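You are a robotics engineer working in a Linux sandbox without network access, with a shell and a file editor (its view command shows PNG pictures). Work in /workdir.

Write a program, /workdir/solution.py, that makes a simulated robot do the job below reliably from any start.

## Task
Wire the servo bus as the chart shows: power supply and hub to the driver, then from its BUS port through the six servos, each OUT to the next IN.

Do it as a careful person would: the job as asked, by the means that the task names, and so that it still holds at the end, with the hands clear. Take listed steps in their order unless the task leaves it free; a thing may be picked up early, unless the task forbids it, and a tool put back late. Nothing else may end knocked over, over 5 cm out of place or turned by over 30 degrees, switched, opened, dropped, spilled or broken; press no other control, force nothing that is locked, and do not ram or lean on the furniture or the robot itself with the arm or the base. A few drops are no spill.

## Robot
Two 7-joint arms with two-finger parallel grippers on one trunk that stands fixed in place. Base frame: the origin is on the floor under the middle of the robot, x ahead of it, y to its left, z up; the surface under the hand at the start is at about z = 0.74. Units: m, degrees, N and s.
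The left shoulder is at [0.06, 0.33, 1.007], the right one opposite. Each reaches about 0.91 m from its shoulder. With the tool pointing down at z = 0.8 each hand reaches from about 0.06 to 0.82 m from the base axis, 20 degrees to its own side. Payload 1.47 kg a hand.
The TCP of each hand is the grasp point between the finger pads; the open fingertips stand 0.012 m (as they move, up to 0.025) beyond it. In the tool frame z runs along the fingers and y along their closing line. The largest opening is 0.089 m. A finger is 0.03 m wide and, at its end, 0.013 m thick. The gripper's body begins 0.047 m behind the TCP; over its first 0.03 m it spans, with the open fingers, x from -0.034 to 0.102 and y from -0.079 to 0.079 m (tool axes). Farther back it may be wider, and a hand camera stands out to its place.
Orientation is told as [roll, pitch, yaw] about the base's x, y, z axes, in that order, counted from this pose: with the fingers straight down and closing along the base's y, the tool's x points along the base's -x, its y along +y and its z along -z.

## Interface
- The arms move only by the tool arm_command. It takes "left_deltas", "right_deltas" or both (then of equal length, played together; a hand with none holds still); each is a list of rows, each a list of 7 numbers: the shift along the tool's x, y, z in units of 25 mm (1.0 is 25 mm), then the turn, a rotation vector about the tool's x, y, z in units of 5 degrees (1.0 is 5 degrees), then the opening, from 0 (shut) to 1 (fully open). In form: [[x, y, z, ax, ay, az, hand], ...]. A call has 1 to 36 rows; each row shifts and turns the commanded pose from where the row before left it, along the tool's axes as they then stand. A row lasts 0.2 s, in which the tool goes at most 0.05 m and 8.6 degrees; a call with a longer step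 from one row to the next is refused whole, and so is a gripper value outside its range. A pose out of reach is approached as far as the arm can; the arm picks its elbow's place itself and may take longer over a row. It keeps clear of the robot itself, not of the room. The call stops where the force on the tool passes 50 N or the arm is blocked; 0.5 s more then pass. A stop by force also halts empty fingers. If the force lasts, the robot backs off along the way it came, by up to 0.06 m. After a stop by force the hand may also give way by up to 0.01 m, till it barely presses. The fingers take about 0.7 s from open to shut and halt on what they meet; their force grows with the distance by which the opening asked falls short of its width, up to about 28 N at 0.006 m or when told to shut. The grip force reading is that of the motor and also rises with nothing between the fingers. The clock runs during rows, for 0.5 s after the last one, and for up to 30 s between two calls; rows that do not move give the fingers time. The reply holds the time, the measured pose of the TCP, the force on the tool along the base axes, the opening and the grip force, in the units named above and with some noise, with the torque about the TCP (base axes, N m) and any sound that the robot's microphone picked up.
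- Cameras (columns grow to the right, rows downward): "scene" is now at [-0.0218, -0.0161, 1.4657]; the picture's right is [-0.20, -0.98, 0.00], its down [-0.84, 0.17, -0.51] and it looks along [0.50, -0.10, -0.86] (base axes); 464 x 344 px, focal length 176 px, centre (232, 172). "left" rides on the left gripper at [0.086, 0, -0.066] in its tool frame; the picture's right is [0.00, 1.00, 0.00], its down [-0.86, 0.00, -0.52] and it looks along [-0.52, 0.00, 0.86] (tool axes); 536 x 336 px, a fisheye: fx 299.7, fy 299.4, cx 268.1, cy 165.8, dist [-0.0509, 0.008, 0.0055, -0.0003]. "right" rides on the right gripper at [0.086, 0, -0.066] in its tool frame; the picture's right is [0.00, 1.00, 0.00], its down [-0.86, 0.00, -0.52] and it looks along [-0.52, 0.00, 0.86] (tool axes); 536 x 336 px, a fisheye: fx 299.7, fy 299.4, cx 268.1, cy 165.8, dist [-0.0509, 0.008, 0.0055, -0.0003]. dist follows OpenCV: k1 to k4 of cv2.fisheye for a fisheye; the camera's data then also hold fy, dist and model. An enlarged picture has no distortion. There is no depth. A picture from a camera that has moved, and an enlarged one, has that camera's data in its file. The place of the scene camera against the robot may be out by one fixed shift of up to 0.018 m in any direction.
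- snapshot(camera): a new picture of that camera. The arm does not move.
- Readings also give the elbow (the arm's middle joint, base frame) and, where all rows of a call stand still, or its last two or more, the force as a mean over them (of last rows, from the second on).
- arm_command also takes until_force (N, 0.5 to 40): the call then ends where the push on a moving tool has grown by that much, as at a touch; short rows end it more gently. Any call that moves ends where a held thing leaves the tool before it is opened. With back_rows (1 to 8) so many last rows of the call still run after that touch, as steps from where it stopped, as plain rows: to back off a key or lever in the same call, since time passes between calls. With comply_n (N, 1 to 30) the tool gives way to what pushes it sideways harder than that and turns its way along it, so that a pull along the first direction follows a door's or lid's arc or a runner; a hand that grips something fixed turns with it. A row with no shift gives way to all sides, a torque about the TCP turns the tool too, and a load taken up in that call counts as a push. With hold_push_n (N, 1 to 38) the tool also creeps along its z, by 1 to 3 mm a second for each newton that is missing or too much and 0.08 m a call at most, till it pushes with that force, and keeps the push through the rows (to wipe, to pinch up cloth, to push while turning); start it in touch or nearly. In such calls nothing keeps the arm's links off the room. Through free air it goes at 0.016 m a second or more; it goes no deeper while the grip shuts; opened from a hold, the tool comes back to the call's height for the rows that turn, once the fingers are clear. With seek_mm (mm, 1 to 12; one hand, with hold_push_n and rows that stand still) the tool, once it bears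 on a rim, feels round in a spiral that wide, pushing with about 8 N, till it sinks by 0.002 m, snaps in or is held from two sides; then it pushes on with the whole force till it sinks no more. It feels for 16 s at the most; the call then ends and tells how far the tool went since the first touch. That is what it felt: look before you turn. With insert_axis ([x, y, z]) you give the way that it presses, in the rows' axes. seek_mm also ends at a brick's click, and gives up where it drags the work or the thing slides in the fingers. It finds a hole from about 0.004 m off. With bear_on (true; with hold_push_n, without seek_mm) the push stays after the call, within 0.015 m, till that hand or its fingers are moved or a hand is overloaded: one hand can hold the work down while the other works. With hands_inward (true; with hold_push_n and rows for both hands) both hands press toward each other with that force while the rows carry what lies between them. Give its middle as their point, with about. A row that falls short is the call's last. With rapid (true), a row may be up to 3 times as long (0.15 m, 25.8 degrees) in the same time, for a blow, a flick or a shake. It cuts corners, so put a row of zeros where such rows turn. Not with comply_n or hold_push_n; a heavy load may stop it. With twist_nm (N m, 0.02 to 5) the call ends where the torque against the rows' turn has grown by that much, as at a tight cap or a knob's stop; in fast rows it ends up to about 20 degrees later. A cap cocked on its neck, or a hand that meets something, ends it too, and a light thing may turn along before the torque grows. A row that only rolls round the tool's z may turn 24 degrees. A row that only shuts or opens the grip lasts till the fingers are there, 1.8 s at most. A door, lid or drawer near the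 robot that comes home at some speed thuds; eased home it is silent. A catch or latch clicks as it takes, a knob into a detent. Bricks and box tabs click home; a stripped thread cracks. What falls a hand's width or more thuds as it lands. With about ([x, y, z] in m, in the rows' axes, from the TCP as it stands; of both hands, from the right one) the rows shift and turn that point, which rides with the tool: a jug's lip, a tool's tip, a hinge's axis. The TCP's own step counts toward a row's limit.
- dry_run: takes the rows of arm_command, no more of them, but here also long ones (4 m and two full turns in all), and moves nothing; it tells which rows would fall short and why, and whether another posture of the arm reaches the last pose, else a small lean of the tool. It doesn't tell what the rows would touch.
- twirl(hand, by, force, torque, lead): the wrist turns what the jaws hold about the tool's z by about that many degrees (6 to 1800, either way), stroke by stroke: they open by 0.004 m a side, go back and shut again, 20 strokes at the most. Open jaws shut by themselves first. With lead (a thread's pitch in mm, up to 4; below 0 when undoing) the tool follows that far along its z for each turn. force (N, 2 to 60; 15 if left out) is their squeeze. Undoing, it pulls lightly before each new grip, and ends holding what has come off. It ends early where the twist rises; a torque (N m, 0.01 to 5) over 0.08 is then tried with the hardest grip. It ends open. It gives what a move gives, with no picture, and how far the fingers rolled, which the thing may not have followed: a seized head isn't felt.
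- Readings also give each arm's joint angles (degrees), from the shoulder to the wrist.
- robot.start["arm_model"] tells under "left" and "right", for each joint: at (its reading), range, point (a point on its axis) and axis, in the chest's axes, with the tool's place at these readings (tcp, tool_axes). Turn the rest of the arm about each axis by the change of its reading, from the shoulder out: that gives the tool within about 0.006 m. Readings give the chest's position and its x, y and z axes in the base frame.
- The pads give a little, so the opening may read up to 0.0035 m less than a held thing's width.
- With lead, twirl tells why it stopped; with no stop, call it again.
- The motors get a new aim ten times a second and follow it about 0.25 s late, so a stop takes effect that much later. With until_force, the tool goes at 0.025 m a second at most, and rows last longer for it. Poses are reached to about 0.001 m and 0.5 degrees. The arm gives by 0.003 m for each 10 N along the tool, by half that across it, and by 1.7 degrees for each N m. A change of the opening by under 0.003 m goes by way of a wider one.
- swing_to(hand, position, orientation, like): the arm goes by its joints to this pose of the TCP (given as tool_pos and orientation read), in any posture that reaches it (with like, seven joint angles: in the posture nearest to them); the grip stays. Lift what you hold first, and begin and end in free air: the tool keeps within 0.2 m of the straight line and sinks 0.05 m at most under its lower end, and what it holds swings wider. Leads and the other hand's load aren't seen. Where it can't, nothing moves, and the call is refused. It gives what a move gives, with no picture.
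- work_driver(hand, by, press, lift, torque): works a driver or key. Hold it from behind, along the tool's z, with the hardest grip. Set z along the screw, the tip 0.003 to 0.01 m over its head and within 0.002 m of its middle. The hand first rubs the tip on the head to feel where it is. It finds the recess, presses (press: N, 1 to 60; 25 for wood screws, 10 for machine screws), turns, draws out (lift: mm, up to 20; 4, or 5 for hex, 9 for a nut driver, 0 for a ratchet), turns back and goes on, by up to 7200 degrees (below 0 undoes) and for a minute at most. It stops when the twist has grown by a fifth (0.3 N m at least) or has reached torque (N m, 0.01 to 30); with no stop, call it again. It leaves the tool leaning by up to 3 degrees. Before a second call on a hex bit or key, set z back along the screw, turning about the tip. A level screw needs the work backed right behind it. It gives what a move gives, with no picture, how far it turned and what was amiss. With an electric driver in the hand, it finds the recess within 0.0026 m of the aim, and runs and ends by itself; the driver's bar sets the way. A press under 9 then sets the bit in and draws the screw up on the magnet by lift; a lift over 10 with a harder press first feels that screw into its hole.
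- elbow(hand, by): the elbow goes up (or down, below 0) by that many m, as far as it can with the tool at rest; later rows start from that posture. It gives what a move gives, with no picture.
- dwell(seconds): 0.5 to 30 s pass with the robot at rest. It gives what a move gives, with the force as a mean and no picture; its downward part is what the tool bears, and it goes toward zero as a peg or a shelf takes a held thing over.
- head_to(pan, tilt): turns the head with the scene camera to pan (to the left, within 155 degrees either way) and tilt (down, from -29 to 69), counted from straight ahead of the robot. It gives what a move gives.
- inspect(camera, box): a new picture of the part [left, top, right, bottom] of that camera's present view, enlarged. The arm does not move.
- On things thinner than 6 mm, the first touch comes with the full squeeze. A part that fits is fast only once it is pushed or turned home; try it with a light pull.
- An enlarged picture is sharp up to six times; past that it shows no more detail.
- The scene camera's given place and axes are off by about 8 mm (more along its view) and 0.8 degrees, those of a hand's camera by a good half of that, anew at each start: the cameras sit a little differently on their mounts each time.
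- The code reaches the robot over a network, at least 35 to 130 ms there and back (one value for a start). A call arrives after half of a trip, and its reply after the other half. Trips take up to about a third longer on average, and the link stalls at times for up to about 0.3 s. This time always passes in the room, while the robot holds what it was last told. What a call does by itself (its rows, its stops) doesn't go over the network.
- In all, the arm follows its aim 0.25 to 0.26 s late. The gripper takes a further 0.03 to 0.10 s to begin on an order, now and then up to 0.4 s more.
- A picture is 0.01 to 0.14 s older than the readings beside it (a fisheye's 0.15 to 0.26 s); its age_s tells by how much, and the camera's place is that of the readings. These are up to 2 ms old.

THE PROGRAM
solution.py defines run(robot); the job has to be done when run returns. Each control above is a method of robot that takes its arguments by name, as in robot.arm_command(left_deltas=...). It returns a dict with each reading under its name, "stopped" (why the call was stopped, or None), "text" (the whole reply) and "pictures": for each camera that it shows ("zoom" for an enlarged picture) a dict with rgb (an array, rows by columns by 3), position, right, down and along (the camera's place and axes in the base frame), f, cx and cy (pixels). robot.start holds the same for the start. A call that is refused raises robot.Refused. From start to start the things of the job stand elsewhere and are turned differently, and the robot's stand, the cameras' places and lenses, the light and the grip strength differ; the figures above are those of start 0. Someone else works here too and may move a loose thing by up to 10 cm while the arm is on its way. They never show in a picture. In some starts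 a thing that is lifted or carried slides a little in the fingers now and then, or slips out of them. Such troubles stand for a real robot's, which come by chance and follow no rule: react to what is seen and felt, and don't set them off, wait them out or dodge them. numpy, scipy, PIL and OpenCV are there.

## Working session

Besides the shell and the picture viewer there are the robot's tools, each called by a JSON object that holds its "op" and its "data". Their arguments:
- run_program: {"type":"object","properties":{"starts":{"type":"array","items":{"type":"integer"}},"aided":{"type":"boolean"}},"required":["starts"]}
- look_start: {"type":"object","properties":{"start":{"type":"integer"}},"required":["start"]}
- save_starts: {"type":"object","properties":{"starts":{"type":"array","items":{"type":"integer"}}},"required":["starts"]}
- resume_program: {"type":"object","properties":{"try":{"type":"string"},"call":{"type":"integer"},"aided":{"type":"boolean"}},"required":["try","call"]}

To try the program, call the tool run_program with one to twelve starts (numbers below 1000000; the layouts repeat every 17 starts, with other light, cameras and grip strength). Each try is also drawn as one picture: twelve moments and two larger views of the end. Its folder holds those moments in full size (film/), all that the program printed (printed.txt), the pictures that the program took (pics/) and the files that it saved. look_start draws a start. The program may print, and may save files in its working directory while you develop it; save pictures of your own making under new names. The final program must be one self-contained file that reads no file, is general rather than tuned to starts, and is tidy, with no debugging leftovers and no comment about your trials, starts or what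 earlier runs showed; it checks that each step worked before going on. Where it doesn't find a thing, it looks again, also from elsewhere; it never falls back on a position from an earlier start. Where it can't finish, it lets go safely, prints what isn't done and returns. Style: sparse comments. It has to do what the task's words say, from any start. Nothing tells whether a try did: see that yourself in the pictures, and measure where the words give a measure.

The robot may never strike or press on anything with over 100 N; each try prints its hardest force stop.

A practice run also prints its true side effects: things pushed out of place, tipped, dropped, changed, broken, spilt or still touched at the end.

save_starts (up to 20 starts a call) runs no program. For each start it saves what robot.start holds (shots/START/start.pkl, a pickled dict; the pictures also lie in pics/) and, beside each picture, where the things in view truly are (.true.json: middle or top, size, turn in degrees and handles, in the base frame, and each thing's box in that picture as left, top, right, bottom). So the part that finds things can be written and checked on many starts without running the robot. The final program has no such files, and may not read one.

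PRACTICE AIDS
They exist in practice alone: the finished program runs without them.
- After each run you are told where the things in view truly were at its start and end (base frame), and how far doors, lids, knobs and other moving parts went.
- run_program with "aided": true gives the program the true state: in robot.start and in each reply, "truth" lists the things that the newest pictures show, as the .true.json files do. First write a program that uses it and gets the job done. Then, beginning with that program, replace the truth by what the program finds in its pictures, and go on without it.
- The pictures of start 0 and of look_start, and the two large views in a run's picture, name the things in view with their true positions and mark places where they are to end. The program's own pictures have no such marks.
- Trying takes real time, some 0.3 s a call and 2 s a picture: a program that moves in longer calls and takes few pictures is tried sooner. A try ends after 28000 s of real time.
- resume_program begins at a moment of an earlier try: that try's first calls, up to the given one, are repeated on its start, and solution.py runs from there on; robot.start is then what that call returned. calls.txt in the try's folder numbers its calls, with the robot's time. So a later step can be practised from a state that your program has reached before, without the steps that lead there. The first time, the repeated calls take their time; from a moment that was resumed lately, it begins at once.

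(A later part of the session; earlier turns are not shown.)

View /workdir/tmp/m.jpg

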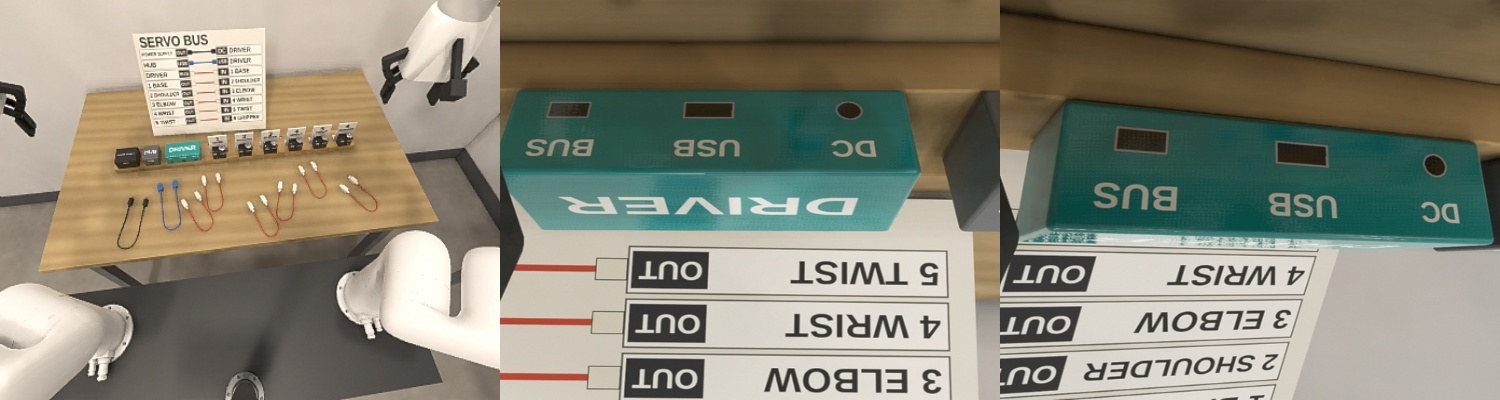

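```bash
cd /workdir && ls && wc -l src/*.py && cat src/a_base.py && cat src/b_rail.py
```

```text
bm.py
build.sh
col.py
endv.py
ev.sh
ev2.sh
fm.py
geo1.py
geo2.py
geo3.py
geo4.py
geo5.py
geo6.py
j7.py
kin0.py
lg.sh
lib0.py
mk.sh
mont.py
off.py
ortho0.py
pics
rp.py
runs
shots
showlog.py
solution.py
src
st.py
start0
t1.py
t10.py
t11.py
t12.py
t13.py
t14.py
t15.py
t16.py
t17.py
t18.py
t19.py
t2.py
t20.py
t21.py
t22.py
t23.py
t24.py
t3.py
t4.py
t5.py
t6.py
t7.py
t8.py
t9.py
tmp
viz.py
  264 src/a_base.py
  129 src/b_rail.py
  328 src/c_vision.py
  239 src/d_layout.py
   69 src/dev.py
  654 src/e_job.py
   29 src/stress.py
    9 src/z_dry.py
   36 src/z_geo.py
   33 src/z_survey.py
 1790 total
"""Wires the servo bus: finds the rail, calibrates both hand cameras on its ports, then plugs the leads in one by one."""
import functools
import itertools

import cv2
import numpy as np
from scipy.ndimage import map_coordinates
from scipy.optimize import least_squares
from scipy.spatial.transform import Rotation

HANDS = ("left", "right")
SIDE = {"left": 1.0, "right": -1.0}
DOWN = np.diag([-1.0, 1.0, -1.0])
UP = np.array([0.0, 0.0, 1.0])
AHEAD = np.array([1.0, 0.0, 0.0])
FULL_OPEN = 0.089
FINGER_REACH = 0.025
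TABLE_GUESS = 0.74
PORT_HEIGHT = 0.0342
FULL_STRETCH = 0.628
# Two postures with the last joint wound either way: for turning the hand outward, and inward.
POSTURES = {1: [30, 0, -15, 115, 0, 70, -150], -1: [-70, -50, 60, 120, 45, 80, 140]}

# Name, kind and offset along the rail from the driver's USB port.
PORTS = {"supply OUT": ("power", 0.185), "hub USB": ("usb", 0.105), "driver DC": ("power", 0.040),
         "driver USB": ("usb", 0.0), "driver BUS": ("servo", -0.040)}
for _k in range(6):
    PORTS[f"servo {_k + 1} IN"] = ("servo", -0.106 - 0.088 * _k)
    PORTS[f"servo {_k + 1} OUT"] = ("servo", -0.134 - 0.088 * _k)
LINKS = [("supply OUT", "driver DC"), ("hub USB", "driver USB"), ("driver BUS", "servo 1 IN")]
LINKS += [(f"servo {k} OUT", f"servo {k + 1} IN") for k in range(1, 6)]
RIMS = {"power": (0.0072, 0.0072), "usb": (0.0140, 0.0063), "servo": (0.0115, 0.0062)}
# Front (from the devices' faces) and height of the devices, their name plates and the chart.
RAIL_PROFILE = [(0.0, 0.061), (0.025, 0.101), (0.075, 0.27)]

# Plug bodies: width, height, edge radius. Noses: length, width, height, edge radius.
BODIES = {"power": (0.013, 0.013, 0.002), "usb": (0.016, 0.012, 0.001), "servo": (0.013, 0.012, 0.001)}
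NOSES = {"power": (0.010, 0.0055, 0.0055, 0.00275), "usb": (0.009, 0.012, 0.0045, 0.0003), "servo": (0.007, 0.0098, 0.0042, 0.0003)}
BODY_LENGTH = 0.022
TAIL = 0.019
CABLES = {"power": 0.280, "usb": 0.286, "servo": 0.212}


class Trouble(Exception):
    pass


def turn(rotvec):
    return Rotation.from_rotvec(rotvec).as_matrix()


def euler(roll, pitch, yaw):
    return Rotation.from_euler("xyz", [roll, pitch, yaw], degrees=True).as_matrix()


def tool_axes(roll=0.0, pitch=0.0, yaw=0.0):
    return euler(roll, pitch, yaw) @ DOWN


def rotvec_of(R):
    return Rotation.from_matrix(R).as_rotvec()


def angle_of(R):
    return float(np.degrees(np.linalg.norm(rotvec_of(R))))


def unit(v):
    return v / (np.linalg.norm(v, axis=-1, keepdims=True) + 1e-12)


def wrap(deg):
    return (deg + 180.0) % 360.0 - 180.0


class Picture:
    """A picture with its camera; `mount` corrects the camera's seat in the tool frame."""

    def __init__(self, data, tool=None, mount=None):
        self.data, self.tool, self.rgb = data, tool, data.get("rgb")
        self.f = data["f"]
        self.position = np.array(data["position"], float)
        self.axes = np.array([data["right"], data["down"], data["along"]], float).T
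        if mount is not None:
            self.position = self.position + tool @ mount[:3]
            self.axes = turn(tool @ mount[3:]) @ self.axes

    def remounted(self, mount):
        return Picture(self.data, self.tool, mount)

    def project(self, points):
        d = self.data
        x, y, z = np.moveaxis((np.asarray(points) - self.position) @ self.axes, -1, 0)
        if d.get("model") != "fisheye":
            z = np.maximum(z, 1e-4)
            return np.stack([d["cx"] + self.f * x / z, d["cy"] + self.f * y / z], -1)
        r = np.hypot(x, y) + 1e-12
        t = np.arctan2(r, z)
        t = t * np.polyval([*d["dist"][::-1], 1.0], np.minimum(t, 1.3) ** 2) / r
        return np.stack([d["cx"] + self.f * t * x, d["cy"] + d["fy"] * t * y], -1)

    def rays(self, pixels):
        d, pixels = self.data, np.asarray(pixels, float)
        x, y = (pixels[..., 0] - d["cx"]) / self.f, (pixels[..., 1] - d["cy"]) / d.get("fy", self.f)
        if d.get("model") == "fisheye":
            t = r = np.hypot(x, y) + 1e-12
            for _ in range(5):
                t = r / np.polyval([*d["dist"][::-1], 1.0], t ** 2)
            x, y = x * np.tan(t) / r, y * np.tan(t) / r
        return unit(np.stack([x, y, np.ones_like(x)], -1) @ self.axes.T)

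    def at_height(self, pixels, z):
        rays = self.rays(pixels)
        return self.position + rays * ((z - self.position[2]) / np.minimum(rays[..., 2:], -1e-3))

    def inside(self, pixels, margin=0):
        rows, cols = self.rgb.shape[:2]
        u, v = pixels[..., 0], pixels[..., 1]
        return (u >= margin) & (u <= cols - 1 - margin) & (v >= margin) & (v <= rows - 1 - margin)

    def sample(self, points, image=None):
        uv = self.project(points).astype(np.float32)
        image = self.rgb if image is None else image
        return cv2.remap(image, uv[..., 0], uv[..., 1], cv2.INTER_LINEAR, borderMode=cv2.BORDER_REPLICATE), self.inside(uv)


class Rig:
    """The arms and cameras; keeps track of the commanded poses and of what was heard."""

    def __init__(self, robot):
        self.robot, self.state, self.sounds = robot, robot.start, []
        self.aim = {h: self.pose(h) for h in HANDS}
        self.width = {h: min(self.state[h + "_opening"], FULL_OPEN) for h in HANDS}
        self.mount = {h: np.zeros(6) for h in HANDS}
        self.lens, self.shoulder = {}, {}
        for h in HANDS:
            data = {k: v for k, v in robot.start["pictures"][h].items() if k != "rgb"}
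            view, (p, R) = Picture(data), self.pose(h)
            self.lens[h] = (data, R.T @ (view.position - p), R.T @ view.axes)
            self.shoulder[h] = np.add(robot.start["chest position"], robot.start["arm_model"][h]["point"][0])

    def pose(self, hand):
        return np.array(self.state[hand + "_tool_pos"]), tool_axes(*self.state[hand + "_orientation"])

    def force(self, hand):
        return np.array(self.state.get(hand + "_mean force", self.state[hand + "_ft_force"]))

    def opening(self, hand):
        return self.state[hand + "_opening"]

    def call(self, name, **arguments):
        reply = getattr(self.robot, name)(**arguments)
        self.sounds += [line for line in reply["text"].split("\n") if line.startswith("heard")]
        for line in reply["text"].split("\n"):  #dbg
            if line.startswith("heard"): note(line)  #dbg
        if "left_tool_pos" in reply:
            self.state = reply
        return reply

    def heard(self, sound, since=0):
        return any(sound in line for line in self.sounds[since:])

    def stretch(self, hand, p, R):
        """How far the wrist would be from the shoulder."""
        x, y, z = (p - 0.247 * R[:, 2] - self.shoulder[hand]) @ R
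        return float(np.hypot(np.hypot(x, y) - 0.076, z))

    def rows(self, hand, stops, step, spin_step=8.0):
        rows, (p, R) = [], self.aim[hand]
        grip = float(np.clip(self.width[hand] / FULL_OPEN, 0, 1))
        for goal, axes in stops:
            spin = rotvec_of(R.T @ axes)
            n = int(max(1, np.ceil(np.linalg.norm(goal - p) / step - 1e-6), np.ceil(np.degrees(np.linalg.norm(spin)) / spin_step)))
            for _ in range(n):
                rows.append([float(x) for x in (*(R.T @ (goal - p) / n / 0.025), *(np.degrees(spin) / n / 5), grip)])
                R = R @ turn(spin / n)
            p, R = goal, axes
        return rows

    def reaches(self, hand, stops):
        plans = (self.rows(hand, stops, step, 200 * step) for step in (0.05, 0.1, 0.2, 2.0))
        try:
            reply = self.call("dry_run", **{hand + "_deltas": next(rows for rows in plans if len(rows) <= 36)})
        except self.robot.Refused:
            return False
        if "fall short" in reply["text"]: note("dry", reply["text"][:150])  #dbg
        return "fall short" not in reply["text"]

    def follow(self, paths, step=0.04, settle=2, **options):
        """Moves hands through lists of poses. Returns whether they got there."""
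        paths = {h: [(np.array(p, float), R) for p, R in stops] for h, stops in paths.items()}
        plans = {h: self.rows(h, stops, step) for h, stops in paths.items()}
        count = max(map(len, plans.values())) + settle
        for rows in plans.values():
            rows += [[0.0] * 6 + [rows[-1][6]]] * (count - len(rows))
        for k in range(0, count, 36):
            if self.call("arm_command", **{h + "_deltas": r[k:k + 36] for h, r in plans.items()}, **options)["stopped"]:
                break
        arrived = not self.state["stopped"]
        for h, stops in paths.items():
            (p, R), (goal, axes) = self.pose(h), stops[-1]
            note(h, "at", p, self.state[h + "_orientation"], "off", np.round((p - goal) * 1000, 1), "F", self.force(h), "open", self.opening(h), self.state["stopped"] or "")  #dbg
            if self.state["stopped"] or np.linalg.norm(p - goal) > 0.008 or angle_of(R.T @ axes) > 3:
                self.aim[h], arrived = (p, R), False
            elif np.linalg.norm(self.force(h)) > 2.5:
                self.aim[h] = (goal, axes)
            else:
                self.aim[h] = (goal + 0.3 * (p - goal), axes @ turn(0.3 * rotvec_of(axes.T @ R)))
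        return arrived

    def move(self, hand, p, R=None, **options):
        return self.follow({hand: [(p, self.aim[hand][1] if R is None else R)]}, **options)

    def shift(self, hand, by, **options):
        return self.move(hand, self.aim[hand][0] + by, **options)

    def grip(self, hand, width):
        self.width[hand] = width
        self.call("arm_command", **{hand + "_deltas": [[0.0] * 6 + [float(width / FULL_OPEN)]] * 2})
        note(hand, "grip", width * 1000, "->", self.opening(hand) * 1000, self.state[hand + "_grasp_force"], "F", self.force(hand))  #dbg

    def camera(self, hand, pose=None):
        p, R = pose or self.pose(hand)
        data, seat, axes = self.lens[hand]
        right, down, along = (R @ axes).T
        return Picture(dict(data, position=p + R @ seat, right=right, down=down, along=along), R, self.mount[hand])

    def picture(self, data, camera):
        return Picture(data, self.pose(camera)[1], self.mount[camera]) if camera in HANDS else Picture(data)

    def snapshot(self, camera):
        return self.picture(self.call("snapshot", camera=camera)["pictures"][camera], camera)

    def zoom(self, hand, point, half):
        """An enlarged picture of `half` pixels round a point."""
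        rows, cols = self.robot.start["pictures"][hand]["rgb"].shape[:2]
        u, v = self.camera(hand).project(point)
        u, v = int(np.clip(u, half, cols - half)), int(np.clip(v, half, rows - half))
        reply = self.call("inspect", camera=hand, box=[u - half, v - half, u + half, v + half])
        return self.picture(reply["pictures"]["zoom"], hand)

    def fingers(self, hand):
        """Corners of the boxes that the fingers fill now."""
        p, R = self.pose(hand)
        return [p + np.array(list(itertools.product(*box))) @ R.T for box in finger_boxes(self.opening(hand), 0.0015)]


def finger_boxes(width, margin=0.0):
    h, tip = width / 2, FINGER_REACH - 0.013 * (width / FULL_OPEN) ** 3
    right = [((-0.015, 0.015), (h, h + 0.007), (tip - 0.04, tip)),
             ((-0.010, 0.010), (h, h + 0.014), (tip - 0.045, tip - 0.007)),
             ((-0.014, 0.014), (h, h + 0.022), (tip - 0.072, tip - 0.038)),
             ((-0.010, 0.010), (h, h + 0.033), (tip - 0.068, tip - 0.052))]
    boxes = np.array(right + [(x, (-y[1], -y[0]), z) for x, y, z in right])
    return boxes + [-margin, margin]


@functools.lru_cache(None)
def hand_points(width):
    """Points all over the gripper, in the tool frame."""
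    body = [((-0.008, 0.008), (-0.085, 0.085), (-0.085, -0.043)), ((-0.028, 0.028), (-0.053, 0.053), (-0.16, -0.047)),
            ((-0.058, -0.02), (-0.02, 0.02), (-0.12, -0.08)), ((0.03, 0.11), (-0.016, 0.016), (-0.12, -0.062))]
    return np.vstack([list(itertools.product(*(np.linspace(a, b, 2 + int((b - a) / 0.01)) for a, b in box)))
                      for box in [*finger_boxes(width), *body]])


def log_colours(rgb):
    return np.log(rgb.astype(np.float32) + 3.0)


def find_driver(picture):
    """The rough place of the driver's USB port, from the driver's teal case."""
    r, g, b = np.moveaxis(log_colours(cv2.GaussianBlur(picture.rgb, (0, 0), 0.6)), -1, 0)
    teal = (g - r > 0.25) & (b - g < 0.25) & (b - g > -0.3) & (g > 3.8)
    teal = cv2.morphologyEx(teal.astype(np.uint8), cv2.MORPH_CLOSE, np.ones((3, 3), np.uint8))
    count, labels, stats, _ = cv2.connectedComponentsWithStats(teal)
    for k in 1 + np.argsort(-stats[1:, cv2.CC_STAT_AREA])[:3]:
        points = picture.at_height(np.argwhere(labels == k)[:, ::-1], TABLE_GUESS + 0.055)
        low, high = np.percentile(points, [2, 98], axis=0)
        middle = (low + high) / 2
        if 0.09 < high[1] - low[1] < 0.17 and 0.03 < high[0] - low[0] < 0.13 and 0.2 < middle[0] < 1.0:
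            return np.array([middle[0] - 0.024, middle[1], TABLE_GUESS + PORT_HEIGHT])
    return None


def rim_template(kind, res):
    w, h = RIMS[kind]
    nz, ny = int((h / 2 + 0.0012) / res), int((w / 2 + 0.0012) / res)
    z, y = np.mgrid[-nz:nz + 1, -ny:ny + 1] * res
    d = np.hypot(y, z) - w / 2 if kind == "power" else np.maximum(abs(y) - w / 2, abs(z) - h / 2)
    d = d / max(0.00036, 1.5 * res)
    return ((1 - d ** 2) * np.exp(-d ** 2 / 2)).astype(np.float32)


def rim_scores(picture, kind, middle, span, res):
    """How well a port's light rim fits round `middle`, in the plane of the devices' faces."""
    template = rim_template(kind, res)
    nz, ny = (int(span / res) + s // 2 for s in template.shape)
    z, y = np.mgrid[-nz:nz + 1, -ny:ny + 1] * res
    patch, seen = picture.sample(middle - np.stack([0 * y, y, z], -1))
    scores = cv2.matchTemplate(patch.min(2).astype(np.float32), template, cv2.TM_CCOEFF_NORMED)
    unseen = cv2.matchTemplate((~seen).astype(np.float32), np.ones_like(template), cv2.TM_CCORR) > 0.5
    scores[unseen] = 0
    return scores


def peak(scores, res):
    i, j = np.unravel_index(scores[1:-1, 1:-1].argmax(), (scores.shape[0] - 2, scores.shape[1] - 2))
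    s = scores[i:i + 3, j:j + 3]
    di, dj = (np.clip((a - c) / min(2 * (a - 2 * b + c), -1e-9), -1, 1) for a, b, c in (s[:, 1], s[1]))
    return -res * np.array([0, j + 1 + dj - scores.shape[1] // 2, i + 1 + di - scores.shape[0] // 2]), float(s[1, 1])


def find_rims(picture, places, span):
    """Pixels of the rims of a group of ports, sought within `span` of their expected places."""
    shift = np.zeros(3)
    if span > 0.004:
        view = unit(np.mean(list(places.values()), 0) - picture.position)
        tries = []
        for depth in np.arange(-span, span + 1e-6, span / 6):
            total = sum(rim_scores(picture, PORTS[n][0], p + depth * view, span, 3e-4) for n, p in places.items())
            offset, score = peak(total, 3e-4)
            tries.append((score, tuple(offset + depth * view)))
        shift, span = np.array(max(tries)[1]), 0.0015
    found = {}
    for name, place in places.items():
        offset, score = peak(rim_scores(picture, PORTS[name][0], place + shift, span, 1e-4), 1e-4)
        note("rim", name, (shift + offset) * 1000, score)  #dbg
        if score > 0.45:
            found[name] = picture.project(place + shift + offset)
    return found


class Rail:
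    """The row of ports, fitted together with the seats of both hand cameras."""

    def __init__(self, rig, guess):
        self.rig, self.guess, self.origin, self.yaw = rig, guess, guess.copy(), 0.0
        self.slack = dict.fromkeys(PORTS, 0.0)
        self.sightings, self.felt = [], None

    @property
    def table(self):
        return self.origin[2] - PORT_HEIGHT if self.felt is None else self.felt

    def clearance(self, p, R, width):
        """The gripper's distance from the devices, their name plates and the chart."""
        x, _, z = (p + hand_points(width) @ R.T - self.port_at(p[1])).T
        return float(min(np.maximum(front - x, z + PORT_HEIGHT - top).min() for front, top in RAIL_PROFILE))

    def port_at(self, y):
        return self.origin + (y - self.origin[1]) * np.array([-np.tan(self.yaw), 1, 0])

    def port(self, name):
        return self.origin + (PORTS[name][1] + self.slack[name]) * np.array([-np.sin(self.yaw), np.cos(self.yaw), 0])

    def group(self, name):
        device = name.rsplit(" ", 1)[0]
        return [n for n in PORTS if n.rsplit(" ", 1)[0] == device]

    def observe(self, hand, picture, names, span):
        found = find_rims(picture, {n: self.port(n) for n in names}, span)
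        if len(found) < min(2, len(names)):
            return False
        self.sightings += [(hand, picture, n, pixel) for n, pixel in found.items()]
        self.fit()
        return True

    def fit(self):
        names = sorted({s[2] for s in self.sightings})
        devices = sorted({n.rsplit(" ", 1)[0] for n in names} - {"driver"})

        def adopt(v):
            self.rig.mount = {"left": v[0:6] * 1e-3, "right": v[6:12] * 1e-3}
            self.origin, self.yaw = self.guess + v[12:15] * 1e-3, v[15] * 1e-3
            for device, slack in zip(devices, v[16:]):
                self.slack.update(dict.fromkeys([n for n in PORTS if n.startswith(device)], slack * 1e-3))

        def misses(v):
            adopt(v)
            out = [v / np.array([8, 5, 8, 8, 8, 8] * 2 + [20, 20, 5, 2] + [0.4] * len(devices))]
            if self.felt is not None:
                out[0] = np.r_[out[0], (self.origin[2] - PORT_HEIGHT - self.felt) / 0.0003]
            for hand, picture, name, pixel in self.sightings:
                out.append((picture.remounted(self.rig.mount[hand]).project(self.port(name)) - pixel) / picture.f * 2000)
            return np.concatenate(out)

        start = np.r_[self.rig.mount["left"], self.rig.mount["right"], self.origin - self.guess, self.yaw,
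                      [self.slack[self.group(d + " ")[0]] for d in devices]] * 1e3
        result = least_squares(misses, start, loss="soft_l1", f_scale=3.0, max_nfev=40)
        adopt(result.x)
        self.misfit = float(np.sqrt(np.mean(result.fun[len(start) + 1:] ** 2)))
        note("rail", self.origin * 1000, "yaw", np.degrees(self.yaw), "mounts", result.x[:12], "slack", result.x[16:], "misfit", self.misfit)  #dbg
```

```bash
cd /workdir && cat src/e_job.py | head -520
```

```text
HOVER = 0.10
STAND_OFF = 0.010
LOW_CARRY = 0.024
HIGH_CARRY = PORT_HEIGHT + 0.02


def grasp_pose(plug, pitch, tips):
    """The tool's pose round a plug, with the pads just behind the body's front and their lowest corner at height `tips`."""
    s, c = np.sin(np.radians(-pitch)), np.cos(np.radians(pitch))
    heading = euler(0, 0, plug.yaw)
    p = plug.p + heading[:, 0] * (0.008 - FINGER_REACH * s - 0.015 * c)
    p[2] = tips + FINGER_REACH * c + 0.015 * abs(s)
    return p, tool_axes(0, pitch, plug.yaw)


class Hold:
    """How a plug sits in the tool frame."""

    def __init__(self, plug, pose):
        self.kind, self.p, self.R = plug.kind, pose[1].T @ (plug.p - pose[0]), pose[1].T @ plug.R

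    def plug(self, pose):
        return Plug(self.kind, pose[0] + pose[1] @ self.p, pose[1] @ self.R)

    def pose(self, tip, yaw=0.0):
        """The tool's pose that puts the level plug's tip there."""
        pitch = np.clip(-Plug(self.kind, self.p, DOWN @ self.R).tilt, -30, 3)
        R = tool_axes(0, pitch, yaw)
        return tip - self.plug((np.zeros(3), R)).tip, R


class Job:
    def __init__(self, robot):
        self.rig, self.rail, self.bench, self.active = Rig(robot), None, None, None
        self.view, self.earlier, self.misses, self.sounds_known = None, [], [], 0

    # Moving about

    def rest(self, hand, wound=1):
        return np.array([0.36, 0.40 * SIDE[hand], 1.10]), tool_axes(yaw=10 * wound * SIDE[hand])

    def wound(self, hand):
        return 1 if self.rig.state[hand + "_joint angles"][6] < 0 else -1

    def route(self, hand, p, R):
        """Up, across and down."""
        (here, axes), level = self.rig.aim[hand], self.rail.table + HOVER
        stops = [(np.r_[here[:2], level], axes)] if here[2] < level - 0.002 else []
        return stops + ([(np.r_[p[:2], level], R)] if p[2] < level - 0.002 else []) + [(p, R)]

    def park(self, hand):
        joint = self.rig.state[hand + "_joint angles"][6]
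        yaw = self.rig.state[hand + "_orientation"][2]
        wound = self.wound(hand) if abs(joint) > 90 or abs(yaw) < 30 else np.sign(yaw * SIDE[hand])
        self.rig.follow({hand: self.route(hand, *self.rest(hand, wound))})
        if self.active == hand:
            self.active = None

    def use(self, hand):
        if self.active not in (None, hand):
            self.park(self.active)
        self.active = hand

    def rewind(self, hand, wound):
        self.park(hand)
        self.active = hand
        p, _ = self.rest(hand)
        try:
            self.rig.call("swing_to", hand=hand, position=p.tolist(), orientation=[0, 0, 10 * wound * SIDE[hand]], like=POSTURES[wound])
        except self.rig.robot.Refused:
            return
        self.rig.aim[hand] = self.rig.pose(hand)
        note("rewound", hand, wound, self.rig.state[hand + "_joint angles"])  #dbg

    def ready(self, hand, stops, rewind):
        """Whether the hand can go through these poses, if need be from another posture."""
        self.use(hand)
        outward = [SIDE[hand] * np.degrees(np.arctan2(-R[1, 0], -R[0, 0])) for _, R in stops]
        contorted = (np.abs(self.rig.state[hand + "_joint angles"][:3]) > [150, 75, 150]).any()
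        if contorted or self.wound(hand) < 0 and min(outward) > -30:
            self.rewind(hand, 1)
        for wound in (None, *(((-1,) if min(outward) < -50 else (1,) if max(outward) > 40 else (1, -1)) * rewind)):
            if wound:
                self.rewind(hand, wound)
            if self.rig.reaches(hand, self.route(hand, *stops[0]) + stops[1:]):
                return True
        return False

    def go(self, hand, p, R, **options):
        return self.rig.follow({hand: self.route(hand, p, R)}, **options)

    def hands_for(self, y):
        first = self.active if self.active and SIDE[self.active] * y > -0.04 else "left" if y > 0 else "right"
        return sorted(HANDS, key=lambda h: h != first)

    # Finding the rail

    def find_rail(self):
        rig = self.rig
        rig.width = dict.fromkeys(HANDS, FULL_OPEN)
        rig.follow({h: [self.rest(h, self.wound(h))] for h in HANDS})
        for head in (None, (0, 50), (25, 50), (-25, 50), (0, 35), (0, 65)):
            if head:
                rig.call("head_to", pan=head[0], tilt=head[1])
            guess = find_driver(rig.snapshot("scene"))
            if guess is not None:
                self.rail = Rail(rig, guess)
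                self.bench = Bench(self.rail)
                if self.calibrate("left", "driver USB", 95):
                    break
                self.park("left")
        else:
            raise Trouble("the driver was not found")
        self.feel_table("left")
        name = min((n for n in PORTS if n.startswith("servo")), key=lambda n: abs(self.rail.port(n)[1] + 0.2))
        if not (self.calibrate("right", name, 60) or self.calibrate("right", name, 80)):
            raise Trouble("the servos' ports were not found")

    def calibrate(self, hand, name, half):
        """Looks at one device's ports from several sides."""
        rig, rail, seen = self.rig, self.rail, 0
        views = [(-20, 0, -0.08, 0.10, 0.028), (-35, 25, -0.07, 0.08, 0.018), (-30, -20, -0.07, 0.08, 0.012),
                 (-3, -15, -0.055, 0.09, 0.012), (-8, 30, -0.06, 0.09, 0.008), (-20, 0, -0.055, 0.04, 0.005)]
        for pitch, yaw, x, z, span in views:
            names = rail.group(name)
            target = np.mean([rail.port(n) for n in names], 0)
            poses = [(target - R @ [x, 0, z], R) for R in (tool_axes(0, pitch, k * yaw * SIDE[hand]) for k in (1, 0.5, 0, -0.6))]
            self.use(hand)
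            pose = next((pose for pose in poses if rig.reaches(hand, [pose])), None)
            if pose is None and not seen and self.ready(hand, poses[:1], True):
                pose = poses[0]
            if pose and rig.move(hand, *pose, settle=5):
                seen += rail.observe(hand, rig.zoom(hand, target, half), names, span if seen else 0.028)
        return seen >= 4

    def feel_table(self, hand):
        rig, rail = self.rig, self.rail
        board = self.overview(rail.port("hub USB")[1], hand)
        room = cv2.distanceTransform(((board.clutter < 0.5) & board.on_table).astype(np.uint8), cv2.DIST_L2, 3) * board.res
        score = np.minimum(room, 0.05) - 0.1 * np.linalg.norm((board.grid - rail.port("hub USB") + 0.12 * AHEAD)[..., :2], axis=-1)
        score[board.grid[..., 0] > rail.origin[0] - 0.07] = -1
        spot = board.grid[np.unravel_index(score.argmax(), score.shape)]
        rig.width[hand] = 0.015
        above = (np.r_[spot[:2], rail.table + FINGER_REACH + 0.012], tool_axes())
        if self.ready(hand, [above], True) and self.go(hand, *above, settle=4):
            if not rig.shift(hand, -0.02 * UP, step=0.001, until_force=3):
                level = rig.pose(hand)[0][2] - FINGER_REACH + 0.0001 * max(rig.force(hand)[2], 0)
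                note("table", level, rail.table)  #dbg
                if abs(level - rail.table) < 0.0035:
                    rail.felt = level
                    rail.fit()

    # Looking at the leads

    def overview(self, y, hand=None, back=0.0):
        rig, rail = self.rig, self.rail
        for hand in [hand] if hand else self.hands_for(y):
            rig.width[hand] = FULL_OPEN
            for pitch, aside in ((16, 0), (12, 0), (8, 0.02), (4, 0.04), (0, 0.07), (-4, 0.1)):
                R = tool_axes(0, pitch, 0)
                eye = np.array([rail.origin[0] - 0.215 - back - 0.004 * (16 - pitch), y + aside * SIDE[hand], rail.table + 0.355])
                p = eye - R @ rig.lens[hand][1]
                if rig.stretch(hand, p, R) < FULL_STRETCH:
                    break
            if self.ready(hand, [(p, R)], True) and self.go(hand, p, R, settle=3):
                face = rail.origin[0]
                return Board(rig.snapshot(hand), rail, [face - 0.36, y - 0.27], [face + 0.03, y + 0.27], 0.001, rig.fingers(hand))
        raise Trouble("no hand gets a view of the leads")

    def survey(self, link, y=None, back=0.0):
        """Looks at the leads before this link's ports, or elsewhere along the rail; traces the link before it too."""
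        links = LINKS[max(LINKS.index(link) - 1, 0):LINKS.index(link) + 2]
        view = Survey(self.bench, self.overview(self.bench.middle(link) if y is None else y, back=back), links, self.earlier)
        self.earlier = view.loose
        return view

    # Handling a plug

    def carry_route(self, start, hold, goal, height):
        level = self.rail.table + height
        p, R = hold.pose(goal.tip, goal.yaw)
        return [(start[0] + UP * (level - hold.plug(start).p[2]), start[1]), (p + UP * (level - goal.tip[2]), R), (p, R)]

    def before_port(self, name):
        plug = self.bench.in_port(name)
        return Plug(plug.kind, plug.p - (NOSES[plug.kind][0] + STAND_OFF) * AHEAD, plug.R, port=name)

    def plan(self, plug, goal):
        """A hand and a pitch with which the plug can be taken and brought to the goal."""
        rig, rail, options = self.rig, self.rail, []
        for hand in self.hands_for((plug.p[1] + 2 * goal.p[1]) / 3):
            for pitch in (0, -4, -8, -12, -16):
                p, R = grasp_pose(plug, pitch, plug.p[2] - 0.003)
                hold = Hold(plug, (p, R))
                stops = [(np.r_[p[:2], rail.table + HOVER], R), (p, R), *self.carry_route((p, R), hold, goal, HIGH_CARRY)]
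                if goal.port:
                    stops.append(hold.pose(rail.port(goal.port) + 0.012 * AHEAD))
                clearance = min(rail.clearance(*s, BODIES[plug.kind][0] + 0.009) for s in stops[:3])
                if max(rig.stretch(hand, *s) for s in stops) < FULL_STRETCH and clearance > 0.0005:
                    options.append((hand, pitch, stops))
                    break
        options.sort(key=lambda o: (self.misses.count((o[0], goal.port)), o[1] < -8))
        for rewind in (False, True):
            for hand, pitch, stops in options:
                if self.ready(hand, stops, rewind):
                    return hand, pitch
        return None

    def close_look(self, hand, plug):
        rig = self.rig
        picture = rig.zoom(hand, plug.p, 75)
        board = Board(picture, self.rail, plug.p - 0.055, plug.p + 0.055, 0.0004, rig.fingers(hand))
        found = board.match(plug.kind, board.maps_without(plug.kind), plug.p, 0.01, plug.yaw + np.arange(-16, 17, 4))
        fitted = refine(picture, found, [0.0015, 0.001, 0.0015, 6, 6, 3])
        note("close", found.p * 1000, found.yaw, found.score, "fit", (fitted.p - found.p) * 1000, np.degrees(rotvec_of(found.R.T @ fitted.R)), fitted.score, "covered", covered(picture, fitted), "beside", board.beside(fitted))  #dbg
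        debug_fit(picture, fitted)  #dbg
        return (fitted, board) if found.score > 0.5 else (None, board)

    def land(self, hand, p, R, slack):
        """Lowers the fingers to a pose, or to within `slack` of it."""
        rig = self.rig
        rig.move(hand, p, R, step=0.005, until_force=3.5)
        off = rig.pose(hand)[0] - p
        landed = np.linalg.norm(off[:2]) < 0.005 and off[2] < slack
        if landed and rig.state["stopped"]:
            rig.shift(hand, 0.001 * UP)
        return landed

    def come_down(self, hand, p, R, slack):
        self.rig.move(hand, np.r_[p[:2], self.rail.table + HOVER - 0.008], R, settle=1)
        return self.land(hand, p, R, slack)

    def shove(self, hand, plug, p, R, slack, landings):
        """Lands further back or ahead and slides up to the plug, shoving aside what lies by it. Returns the plug as it then lies."""
        rig, ahead = self.rig, euler(0, 0, plug.yaw)[:, 0]
        for q in (p + offset * ahead for offset in landings):
            if self.rail.clearance(q, R, rig.width[hand]) > 0.002:
                note("LAND", (q - p) @ ahead)  #dbg
                above = rig.aim[hand][0] + 0.01 * UP
                rig.follow({hand: [(above, R), (np.r_[q[:2], above[2]], R)]}, step=0.005, settle=0, until_force=4)
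                if self.land(hand, q, R, slack):
                    break
        else:
            return None
        for _ in range(3):
            if not rig.move(hand, np.r_[p[:2], rig.aim[hand][0][2]], R, step=0.004, settle=3, until_force=4):
                break
            picture = rig.zoom(hand, plug.p, 55)
            seen = max((refine(picture, Plug(plug.kind, plug.point(x), plug.R), [0.001, 0.002, 0.002, 2, 2, 4], flanks=0.0)
                        for x in (-0.005, 0, 0.005)), key=lambda fit: fit.score)
            moved = ahead * (ahead @ (picture.at_height(picture.project(seen.p), plug.p[2]) - plug.p))
            note("shoved", moved @ ahead * 1000, seen.score)  #dbg
            debug_fit(picture, seen)  #dbg
            p, plug = p + moved, Plug(plug.kind, plug.p + moved, plug.R)
            if np.linalg.norm(moved) < 0.0015:
                return plug
        return None

    def clasp(self, hand, plug):
        """Shuts the fingers on the plug. Returns how it sits in the hand."""
        rig = self.rig
        rig.grip(hand, 0.0)
        if not self.holding(hand, plug.kind):
            rig.grip(hand, min(rig.opening(hand) + 0.006, 0.03))
            return None
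        p, R = rig.pose(hand)
        level = Plug(plug.kind, plug.p - R[:, 1] * (R[:, 1] @ (plug.p - p)), euler(0, plug.tilt, rig.state[hand + "_orientation"][2]))
        return Hold(level, (p, R))

    def take(self, hand, view, plug, pitch):
        """Looks at a loose plug from close by and grips it, with no other cable between the fingers."""
        rig, rail = self.rig, self.rail
        rig.width[hand] = 0.026
        p, R = grasp_pose(plug, pitch, rail.table)
        if not self.go(hand, np.r_[p[:2], rail.table + HOVER], R, settle=3):
            return None
        plug, board = self.close_look(hand, plug)
        if plug is None or self.bench.blocked(plug):
            return None
        if (covered(board.picture, plug) > 0.03 or plug.score < 0.65) and self.bench.tries(plug) < 2:
            return None
        plug.R = plug.R @ euler(0, -2.5, 0)
        pitch += max(plug.tilt, -12) if plug.tilt < -6 else 0
        width, low = BODIES[plug.kind][0], grasp_pose(plug, pitch, rail.table + 0.003)
        gap = next((g for g in (0.005, 0.0035, 0.0025) if board.beside(plug, g) < 8 and rail.clearance(*low, width + 2 * g) > 0), None)
        rig.width[hand], tips = width + 2 * (gap or 0.0035), 0.003 if gap else 0.0048
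        p, R = grasp_pose(plug, pitch, rail.table + tips)
        if not self.come_down(hand, p, R, 0.0075 - tips):
            plug = self.shove(hand, plug, p, R, 0.0075 - tips, view.landings(plug, board))
        hold = plug and self.clasp(hand, plug)
        if hold and plug.tip[0] > rail.origin[0] - 0.014:
            rig.shift(hand, (rail.origin[0] - 0.016 - plug.tip[0]) * AHEAD, step=0.004, until_force=4)
        if hold and gap != 0.005:
            rig.shift(hand, 0.016 * UP, step=0.005, until_force=4)
            hold, good, _ = self.check_hold(hand, hold)
            if not good:
                self.set_down(hand)
                return None
        return hold

    def holding(self, hand, kind):
        return -0.0025 < self.rig.opening(hand) - BODIES[kind][0] < 0.0015

    def carry(self, hand, hold, goal, height=HIGH_CARRY):
        """Brings the plug to the goal, or until its cable catches on something."""
        rig = self.rig
        *across, last = self.carry_route(rig.aim[hand], hold, goal, height)
        if not rig.follow({hand: across}, step=0.005, settle=0, until_force=4):
            return False
        return rig.move(hand, *last, step=0.005, settle=3, until_force=4) or not goal.port

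    def check_hold(self, hand, hold):
        """How the plug really sits in the hand, and whether it is held alone."""
        rig = self.rig
        expected = hold.plug(rig.pose(hand))
        picture = rig.zoom(hand, expected.point(0.005), 55)
        plug = refine(picture, expected, [0.001, 0.001, 0.003, 0.5, 7, 0.5], flanks=0.0)
        note("hold", hold.p * 1000, "->", Hold(plug, rig.pose(hand)).p * 1000, "tilt", expected.tilt, plug.tilt, plug.score, "covered", covered(picture, plug))  #dbg
        debug_fit(picture, plug)  #dbg
        good = self.holding(hand, hold.kind) and plug.score > 0.55 and covered(picture, plug) < 0.08
        return Hold(plug, rig.pose(hand)), good, picture

    def depth(self, hand, hold, port):
        """How far the plug still is from the bottom of the port."""
        return NOSES[hold.kind][0] - (hold.plug(self.rig.pose(hand)).tip - port)[0]

    def push_home(self, hand, hold, port, seek):
        """Pushes the plug into the port. Returns whether it snapped."""
        rig, since = self.rig, len(self.rig.sounds)
        rig.shift(hand, (self.depth(hand, hold, port) + 0.012) * AHEAD, step=0.002, until_force=15)
        note("pushed", (hold.plug(rig.pose(hand)).tip - port) * 1000, "of", NOSES[hold.kind][0] * 1000)  #dbg
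        if not rig.heard("snap", since) and (seek or self.depth(hand, hold, port) < 0.004):
            rig.call("arm_command", **{hand + "_deltas": [[0.0] * 7] * 3}, hold_push_n=16, seek_mm=4,
                     insert_axis=(rig.pose(hand)[1].T @ AHEAD).tolist())
            rig.aim[hand] = rig.pose(hand)
            note("sought", (hold.plug(rig.pose(hand)).tip - port) * 1000, rig.state["stopped"])  #dbg
        return rig.heard("snap", since)

    def stands_pull(self, hand, hold, port):
        rig, since = self.rig, len(self.rig.sounds)
        if self.depth(hand, hold, port) > 0.0015:
            return False
        rig.move(hand, rig.pose(hand)[0] - 0.006 * AHEAD, step=0.0005, until_force=5)
        note("pulled", self.depth(hand, hold, port) * 1000, rig.state["stopped"])  #dbg
        return bool(rig.state["stopped"]) and self.depth(hand, hold, port) < 0.0015 and not rig.heard("pop", since)

    def back_out(self, hand, hold, port):
        way = NOSES[hold.kind][0] - self.depth(hand, hold, port) + STAND_OFF
        self.rig.shift(hand, -way * AHEAD, step=0.003, settle=3, until_force=25)

    def sight(self, hand, hold, name):
        """How the plug sits in the hand, None if badly, and where the port's rim is. Steps back if the plug hides the rim."""
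        port = self.rail.port(name)
        for look in range(3):
            if look:
                self.rig.shift(hand, -0.005 * AHEAD, step=0.005, settle=3, until_force=8)
            hold, good, picture = self.check_hold(hand, hold)
            offset, sure = peak(rim_scores(picture, hold.kind, port, 0.0035, 1e-4), 1e-4)
            note("rim", offset * 1000, sure)  #dbg
            if sure > 0.45 or not good:
                return hold if good else None, port + offset
        return hold, port

    def insert(self, hand, hold, name):
        """Brings the plug from before its port home."""
        rig = self.rig
        for attempt in range(3):
            hold, port = self.sight(hand, hold, name)
            if not hold:
                break
            p, R = hold.pose(port - 0.004 * AHEAD)
            rig.move(hand, p + 0.5 * (rig.aim[hand][0] - rig.pose(hand)[0]), R, step=0.004, settle=1, until_force=8)
            if self.push_home(hand, hold, port, seek=attempt > 0) or attempt == 2 and self.stands_pull(hand, hold, port):
                return True
            self.back_out(hand, hold, port)
            rig.move(hand, *hold.pose(port - STAND_OFF * AHEAD), step=0.005, settle=3, until_force=8)
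        return False

    def let_go(self, hand):
        self.rig.grip(hand, self.rig.opening(hand) + 0.004)

    def set_down(self, hand):
        rig = self.rig
        rig.move(hand, np.r_[rig.aim[hand][0][:2], self.rail.table + FINGER_REACH + 0.003], step=0.005, until_force=4)
        self.let_go(hand)

    def put_down(self, hand, hold, goal, height=HIGH_CARRY):
        rig = self.rig
        if rig.opening(hand) > 0.006 and not self.carry(hand, hold, goal, height) and rig.opening(hand) > 0.006:
            self.ease(hand)
            return self.set_down(hand)
        self.let_go(hand)

    def ease(self, hand):
        """Gives way to a cable that pulls at the hand."""
        rig = self.rig
        for _ in range(3):
            pull = rig.force(hand) * [1, 1, 0]
            p, R = rig.pose(hand)
            p = p + 0.012 * unit(pull)
            if np.linalg.norm(pull) < 1.5 or self.rail.clearance(p, R, rig.opening(hand)) < 0.012:
                break
            note("EASE", pull)  #dbg
            rig.move(hand, p, R, step=0.005, settle=3, until_force=3)

    def withdraw(self, hand):
        """A little back and then straight up, so that no cable stays hooked on a finger."""
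        rig, level = self.rig, self.rail.table + HOVER + 0.01
        p, R = rig.pose(hand)
        if p[2] < level - 0.015 and self.rail.clearance(p, R, rig.opening(hand)) < 0.01:
            rig.move(hand, p - 0.003 * AHEAD, step=0.003, settle=1)
        for _ in range(4):
            p = rig.aim[hand][0]
            if p[2] > level - 0.015 or rig.move(hand, np.r_[p[:2], level], step=0.005, until_force=4):
                break
            if rig.state["stopped"]:
                note("HOOKED")  #dbg
                self.ease(hand)
                if rig.pose(hand)[0][2] > self.rail.table + PORT_HEIGHT + FINGER_REACH + 0.01:
                    rig.grip(hand, 0.008)

    def tow(self, view, plug):
        """Pinches the plug's cable where there is room and draws the plug clear along the table."""
        rig, rail = self.rig, self.rail
        for piece, pull in view.towing_moves(plug)[:8]:
            for rewind, hand, pitch in itertools.product((False, True), self.hands_for(piece.p[1]), (0, -10)):
                p, R = grasp_pose(piece, pitch, rail.table)
                lifted = p + 0.003 * UP
                stops = [(np.r_[p[:2], rail.table + 0.075], R), (p, R), (lifted + np.r_[pull, 0], R)]
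                if (max(rig.stretch(hand, *s) for s in stops) > FULL_STRETCH or min(rail.clearance(*s, 0.016) for s in stops) < 0.001
                        or not self.ready(hand, stops, rewind)):
                    continue
                note("=== tow", plug.p * 1000, plug.yaw, "at", piece.p * 1000, piece.yaw, "by", pull * 1000)  #dbg
                self.bench.tried.append(piece)
                rig.width[hand] = 0.016
                self.go(hand, *stops[0], settle=0)
                rig.move(hand, p - 0.002 * UP, R, step=0.004, until_force=3)
                if rig.pose(hand)[0][2] - p[2] < 0.005:
                    rig.grip(hand, 0.0)
                    if 0.001 < rig.opening(hand) < 0.009 and not rig.follow({hand: [(lifted, R), stops[-1]]}, step=0.005, until_force=3):
                        rig.shift(hand, 0.015 * unit(lifted - rig.aim[hand][0]), step=0.005, until_force=3)
                    rig.grip(hand, 0.014)
                self.withdraw(hand)
                return True
        return False

    def bring(self, view, plug, goal):
        """Takes the plug to a spot or into a port. One that cannot be taken is towed clear instead."""
        bench, tries = self.bench, self.bench.tries(plug)
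        note("=== plug", plug.p * 1000, plug.yaw, "->", goal.port or goal.p * 1000, "trapped", view.trapped(plug), "tries", tries)  #dbg
        for other in view.loose:
            if np.linalg.norm(other.p - plug.p) < 0.025 and bench.tries(other) < tries and not view.trapped(other):
                return self.bring(view, other, view.free_spot(other))
        towing = tries % 3 != 2 if view.trapped(plug) else tries % 2
        if not (towing and self.tow(view, plug)):
            for place in () if bench.blocked(plug) else view.stages(plug, goal):
                plan = self.plan(plug, place)
                if plan:
                    if place is not goal: note("=== stage", place.p * 1000, place.yaw)  #dbg
                    self.pick_and_place(view, plug, place, *plan)
                    break
            else:
                if not towing:
                    self.tow(view, plug)
        bench.tried.append(plug)

    def pick_and_place(self, view, plug, goal, hand, pitch):
        hold = self.take(hand, view, plug, pitch)
        if not hold: note("FAIL take")  #dbg
        if hold and not goal.port:
            way = np.linspace(plug.p, goal.p, 20)
            self.put_down(hand, hold, goal, LOW_CARRY if view.board.read(view.wired, way, 1.0).min() > 0.03 else HIGH_CARRY)
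        elif hold and self.carry(hand, hold, goal) and self.insert(hand, hold, goal.port):
            self.bench.seated.add(goal.port)
            self.bench.tested.add(goal.port)
            self.let_go(hand)
        elif hold:
            note("FAIL insert")  #dbg
            self.misses.append((hand, goal.port))
            self.put_down(hand, hold, view.free_spot(plug))
        self.withdraw(hand)

    # Checking the plugs in their ports

    def look_at_seats(self, names):
        """The plug that sits in each of one device's ports, None for an empty port."""
        rig, rail, found = self.rig, self.rail, {}
        middle = np.mean([rail.port(n) for n in names], 0)
        for hand, pitch in itertools.product(self.hands_for(middle[1]), (0, -10, -20)):
            pose = (np.r_[middle[0] - 0.04, middle[1], rail.table + HOVER + 0.005], tool_axes(0, pitch, 0))
            if len(found) == len(names) or rig.stretch(hand, *pose) > FULL_STRETCH or not self.ready(hand, [pose], True):
                continue
            rig.width[hand] = FULL_OPEN
            self.go(hand, *pose, settle=4)
            picture = rig.zoom(hand, middle - 0.015 * AHEAD, int(50 + 1800 * abs(rail.port(names[0])[1] - middle[1])))
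            for name in set(names) - set(found):
                plug = plug_in_port(picture, self.bench.in_port(name))
                rim = peak(rim_scores(picture, PORTS[name][0], rail.port(name), 0.002, 1e-4), 1e-4)[1]
                if plug:
                    plug.p = picture.at_height(picture.project(plug.point(0.011)), rail.port(name)[2]) - 0.011 * plug.R[:, 0]
                if plug and plug.score > 0.65 or rim > 0.5:
                    found[name] = plug if plug and plug.score > 0.65 else None
                note("seat", name, *(((self.bench.in_port(name).p - plug.p) * 1000, "yaw", plug.yaw, "tilt", plug.tilt, "score", plug.score) if plug else ()), "rim", rim)  #dbg
                debug_fit(picture, plug or self.bench.in_port(name), name)  #dbg
        return {n: found.get(n, self.bench.in_port(n)) for n in names}

    def grip_seated(self, plug):
        """Grips a plug in its port, the further back the more it sits askew."""
        place = Plug(plug.kind, plug.point(-0.018 * abs(plug.R[1, 0])), euler(0, 0, plug.yaw))
        plan = self.plan(place, self.before_port(plug.port))
        if not plan:
            return None, None
        hand, pitch = plan
        self.rig.width[hand] = BODIES[plug.kind][0] + 0.005
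        p, R = grasp_pose(place, pitch, plug.p[2] - 0.002)
        self.go(hand, np.r_[p[:2], self.rail.table + HOVER], R)
        hold = self.come_down(hand, p, R, 0.003) and self.clasp(hand, Plug(plug.kind, plug.p, place.R))
        if not hold:
```

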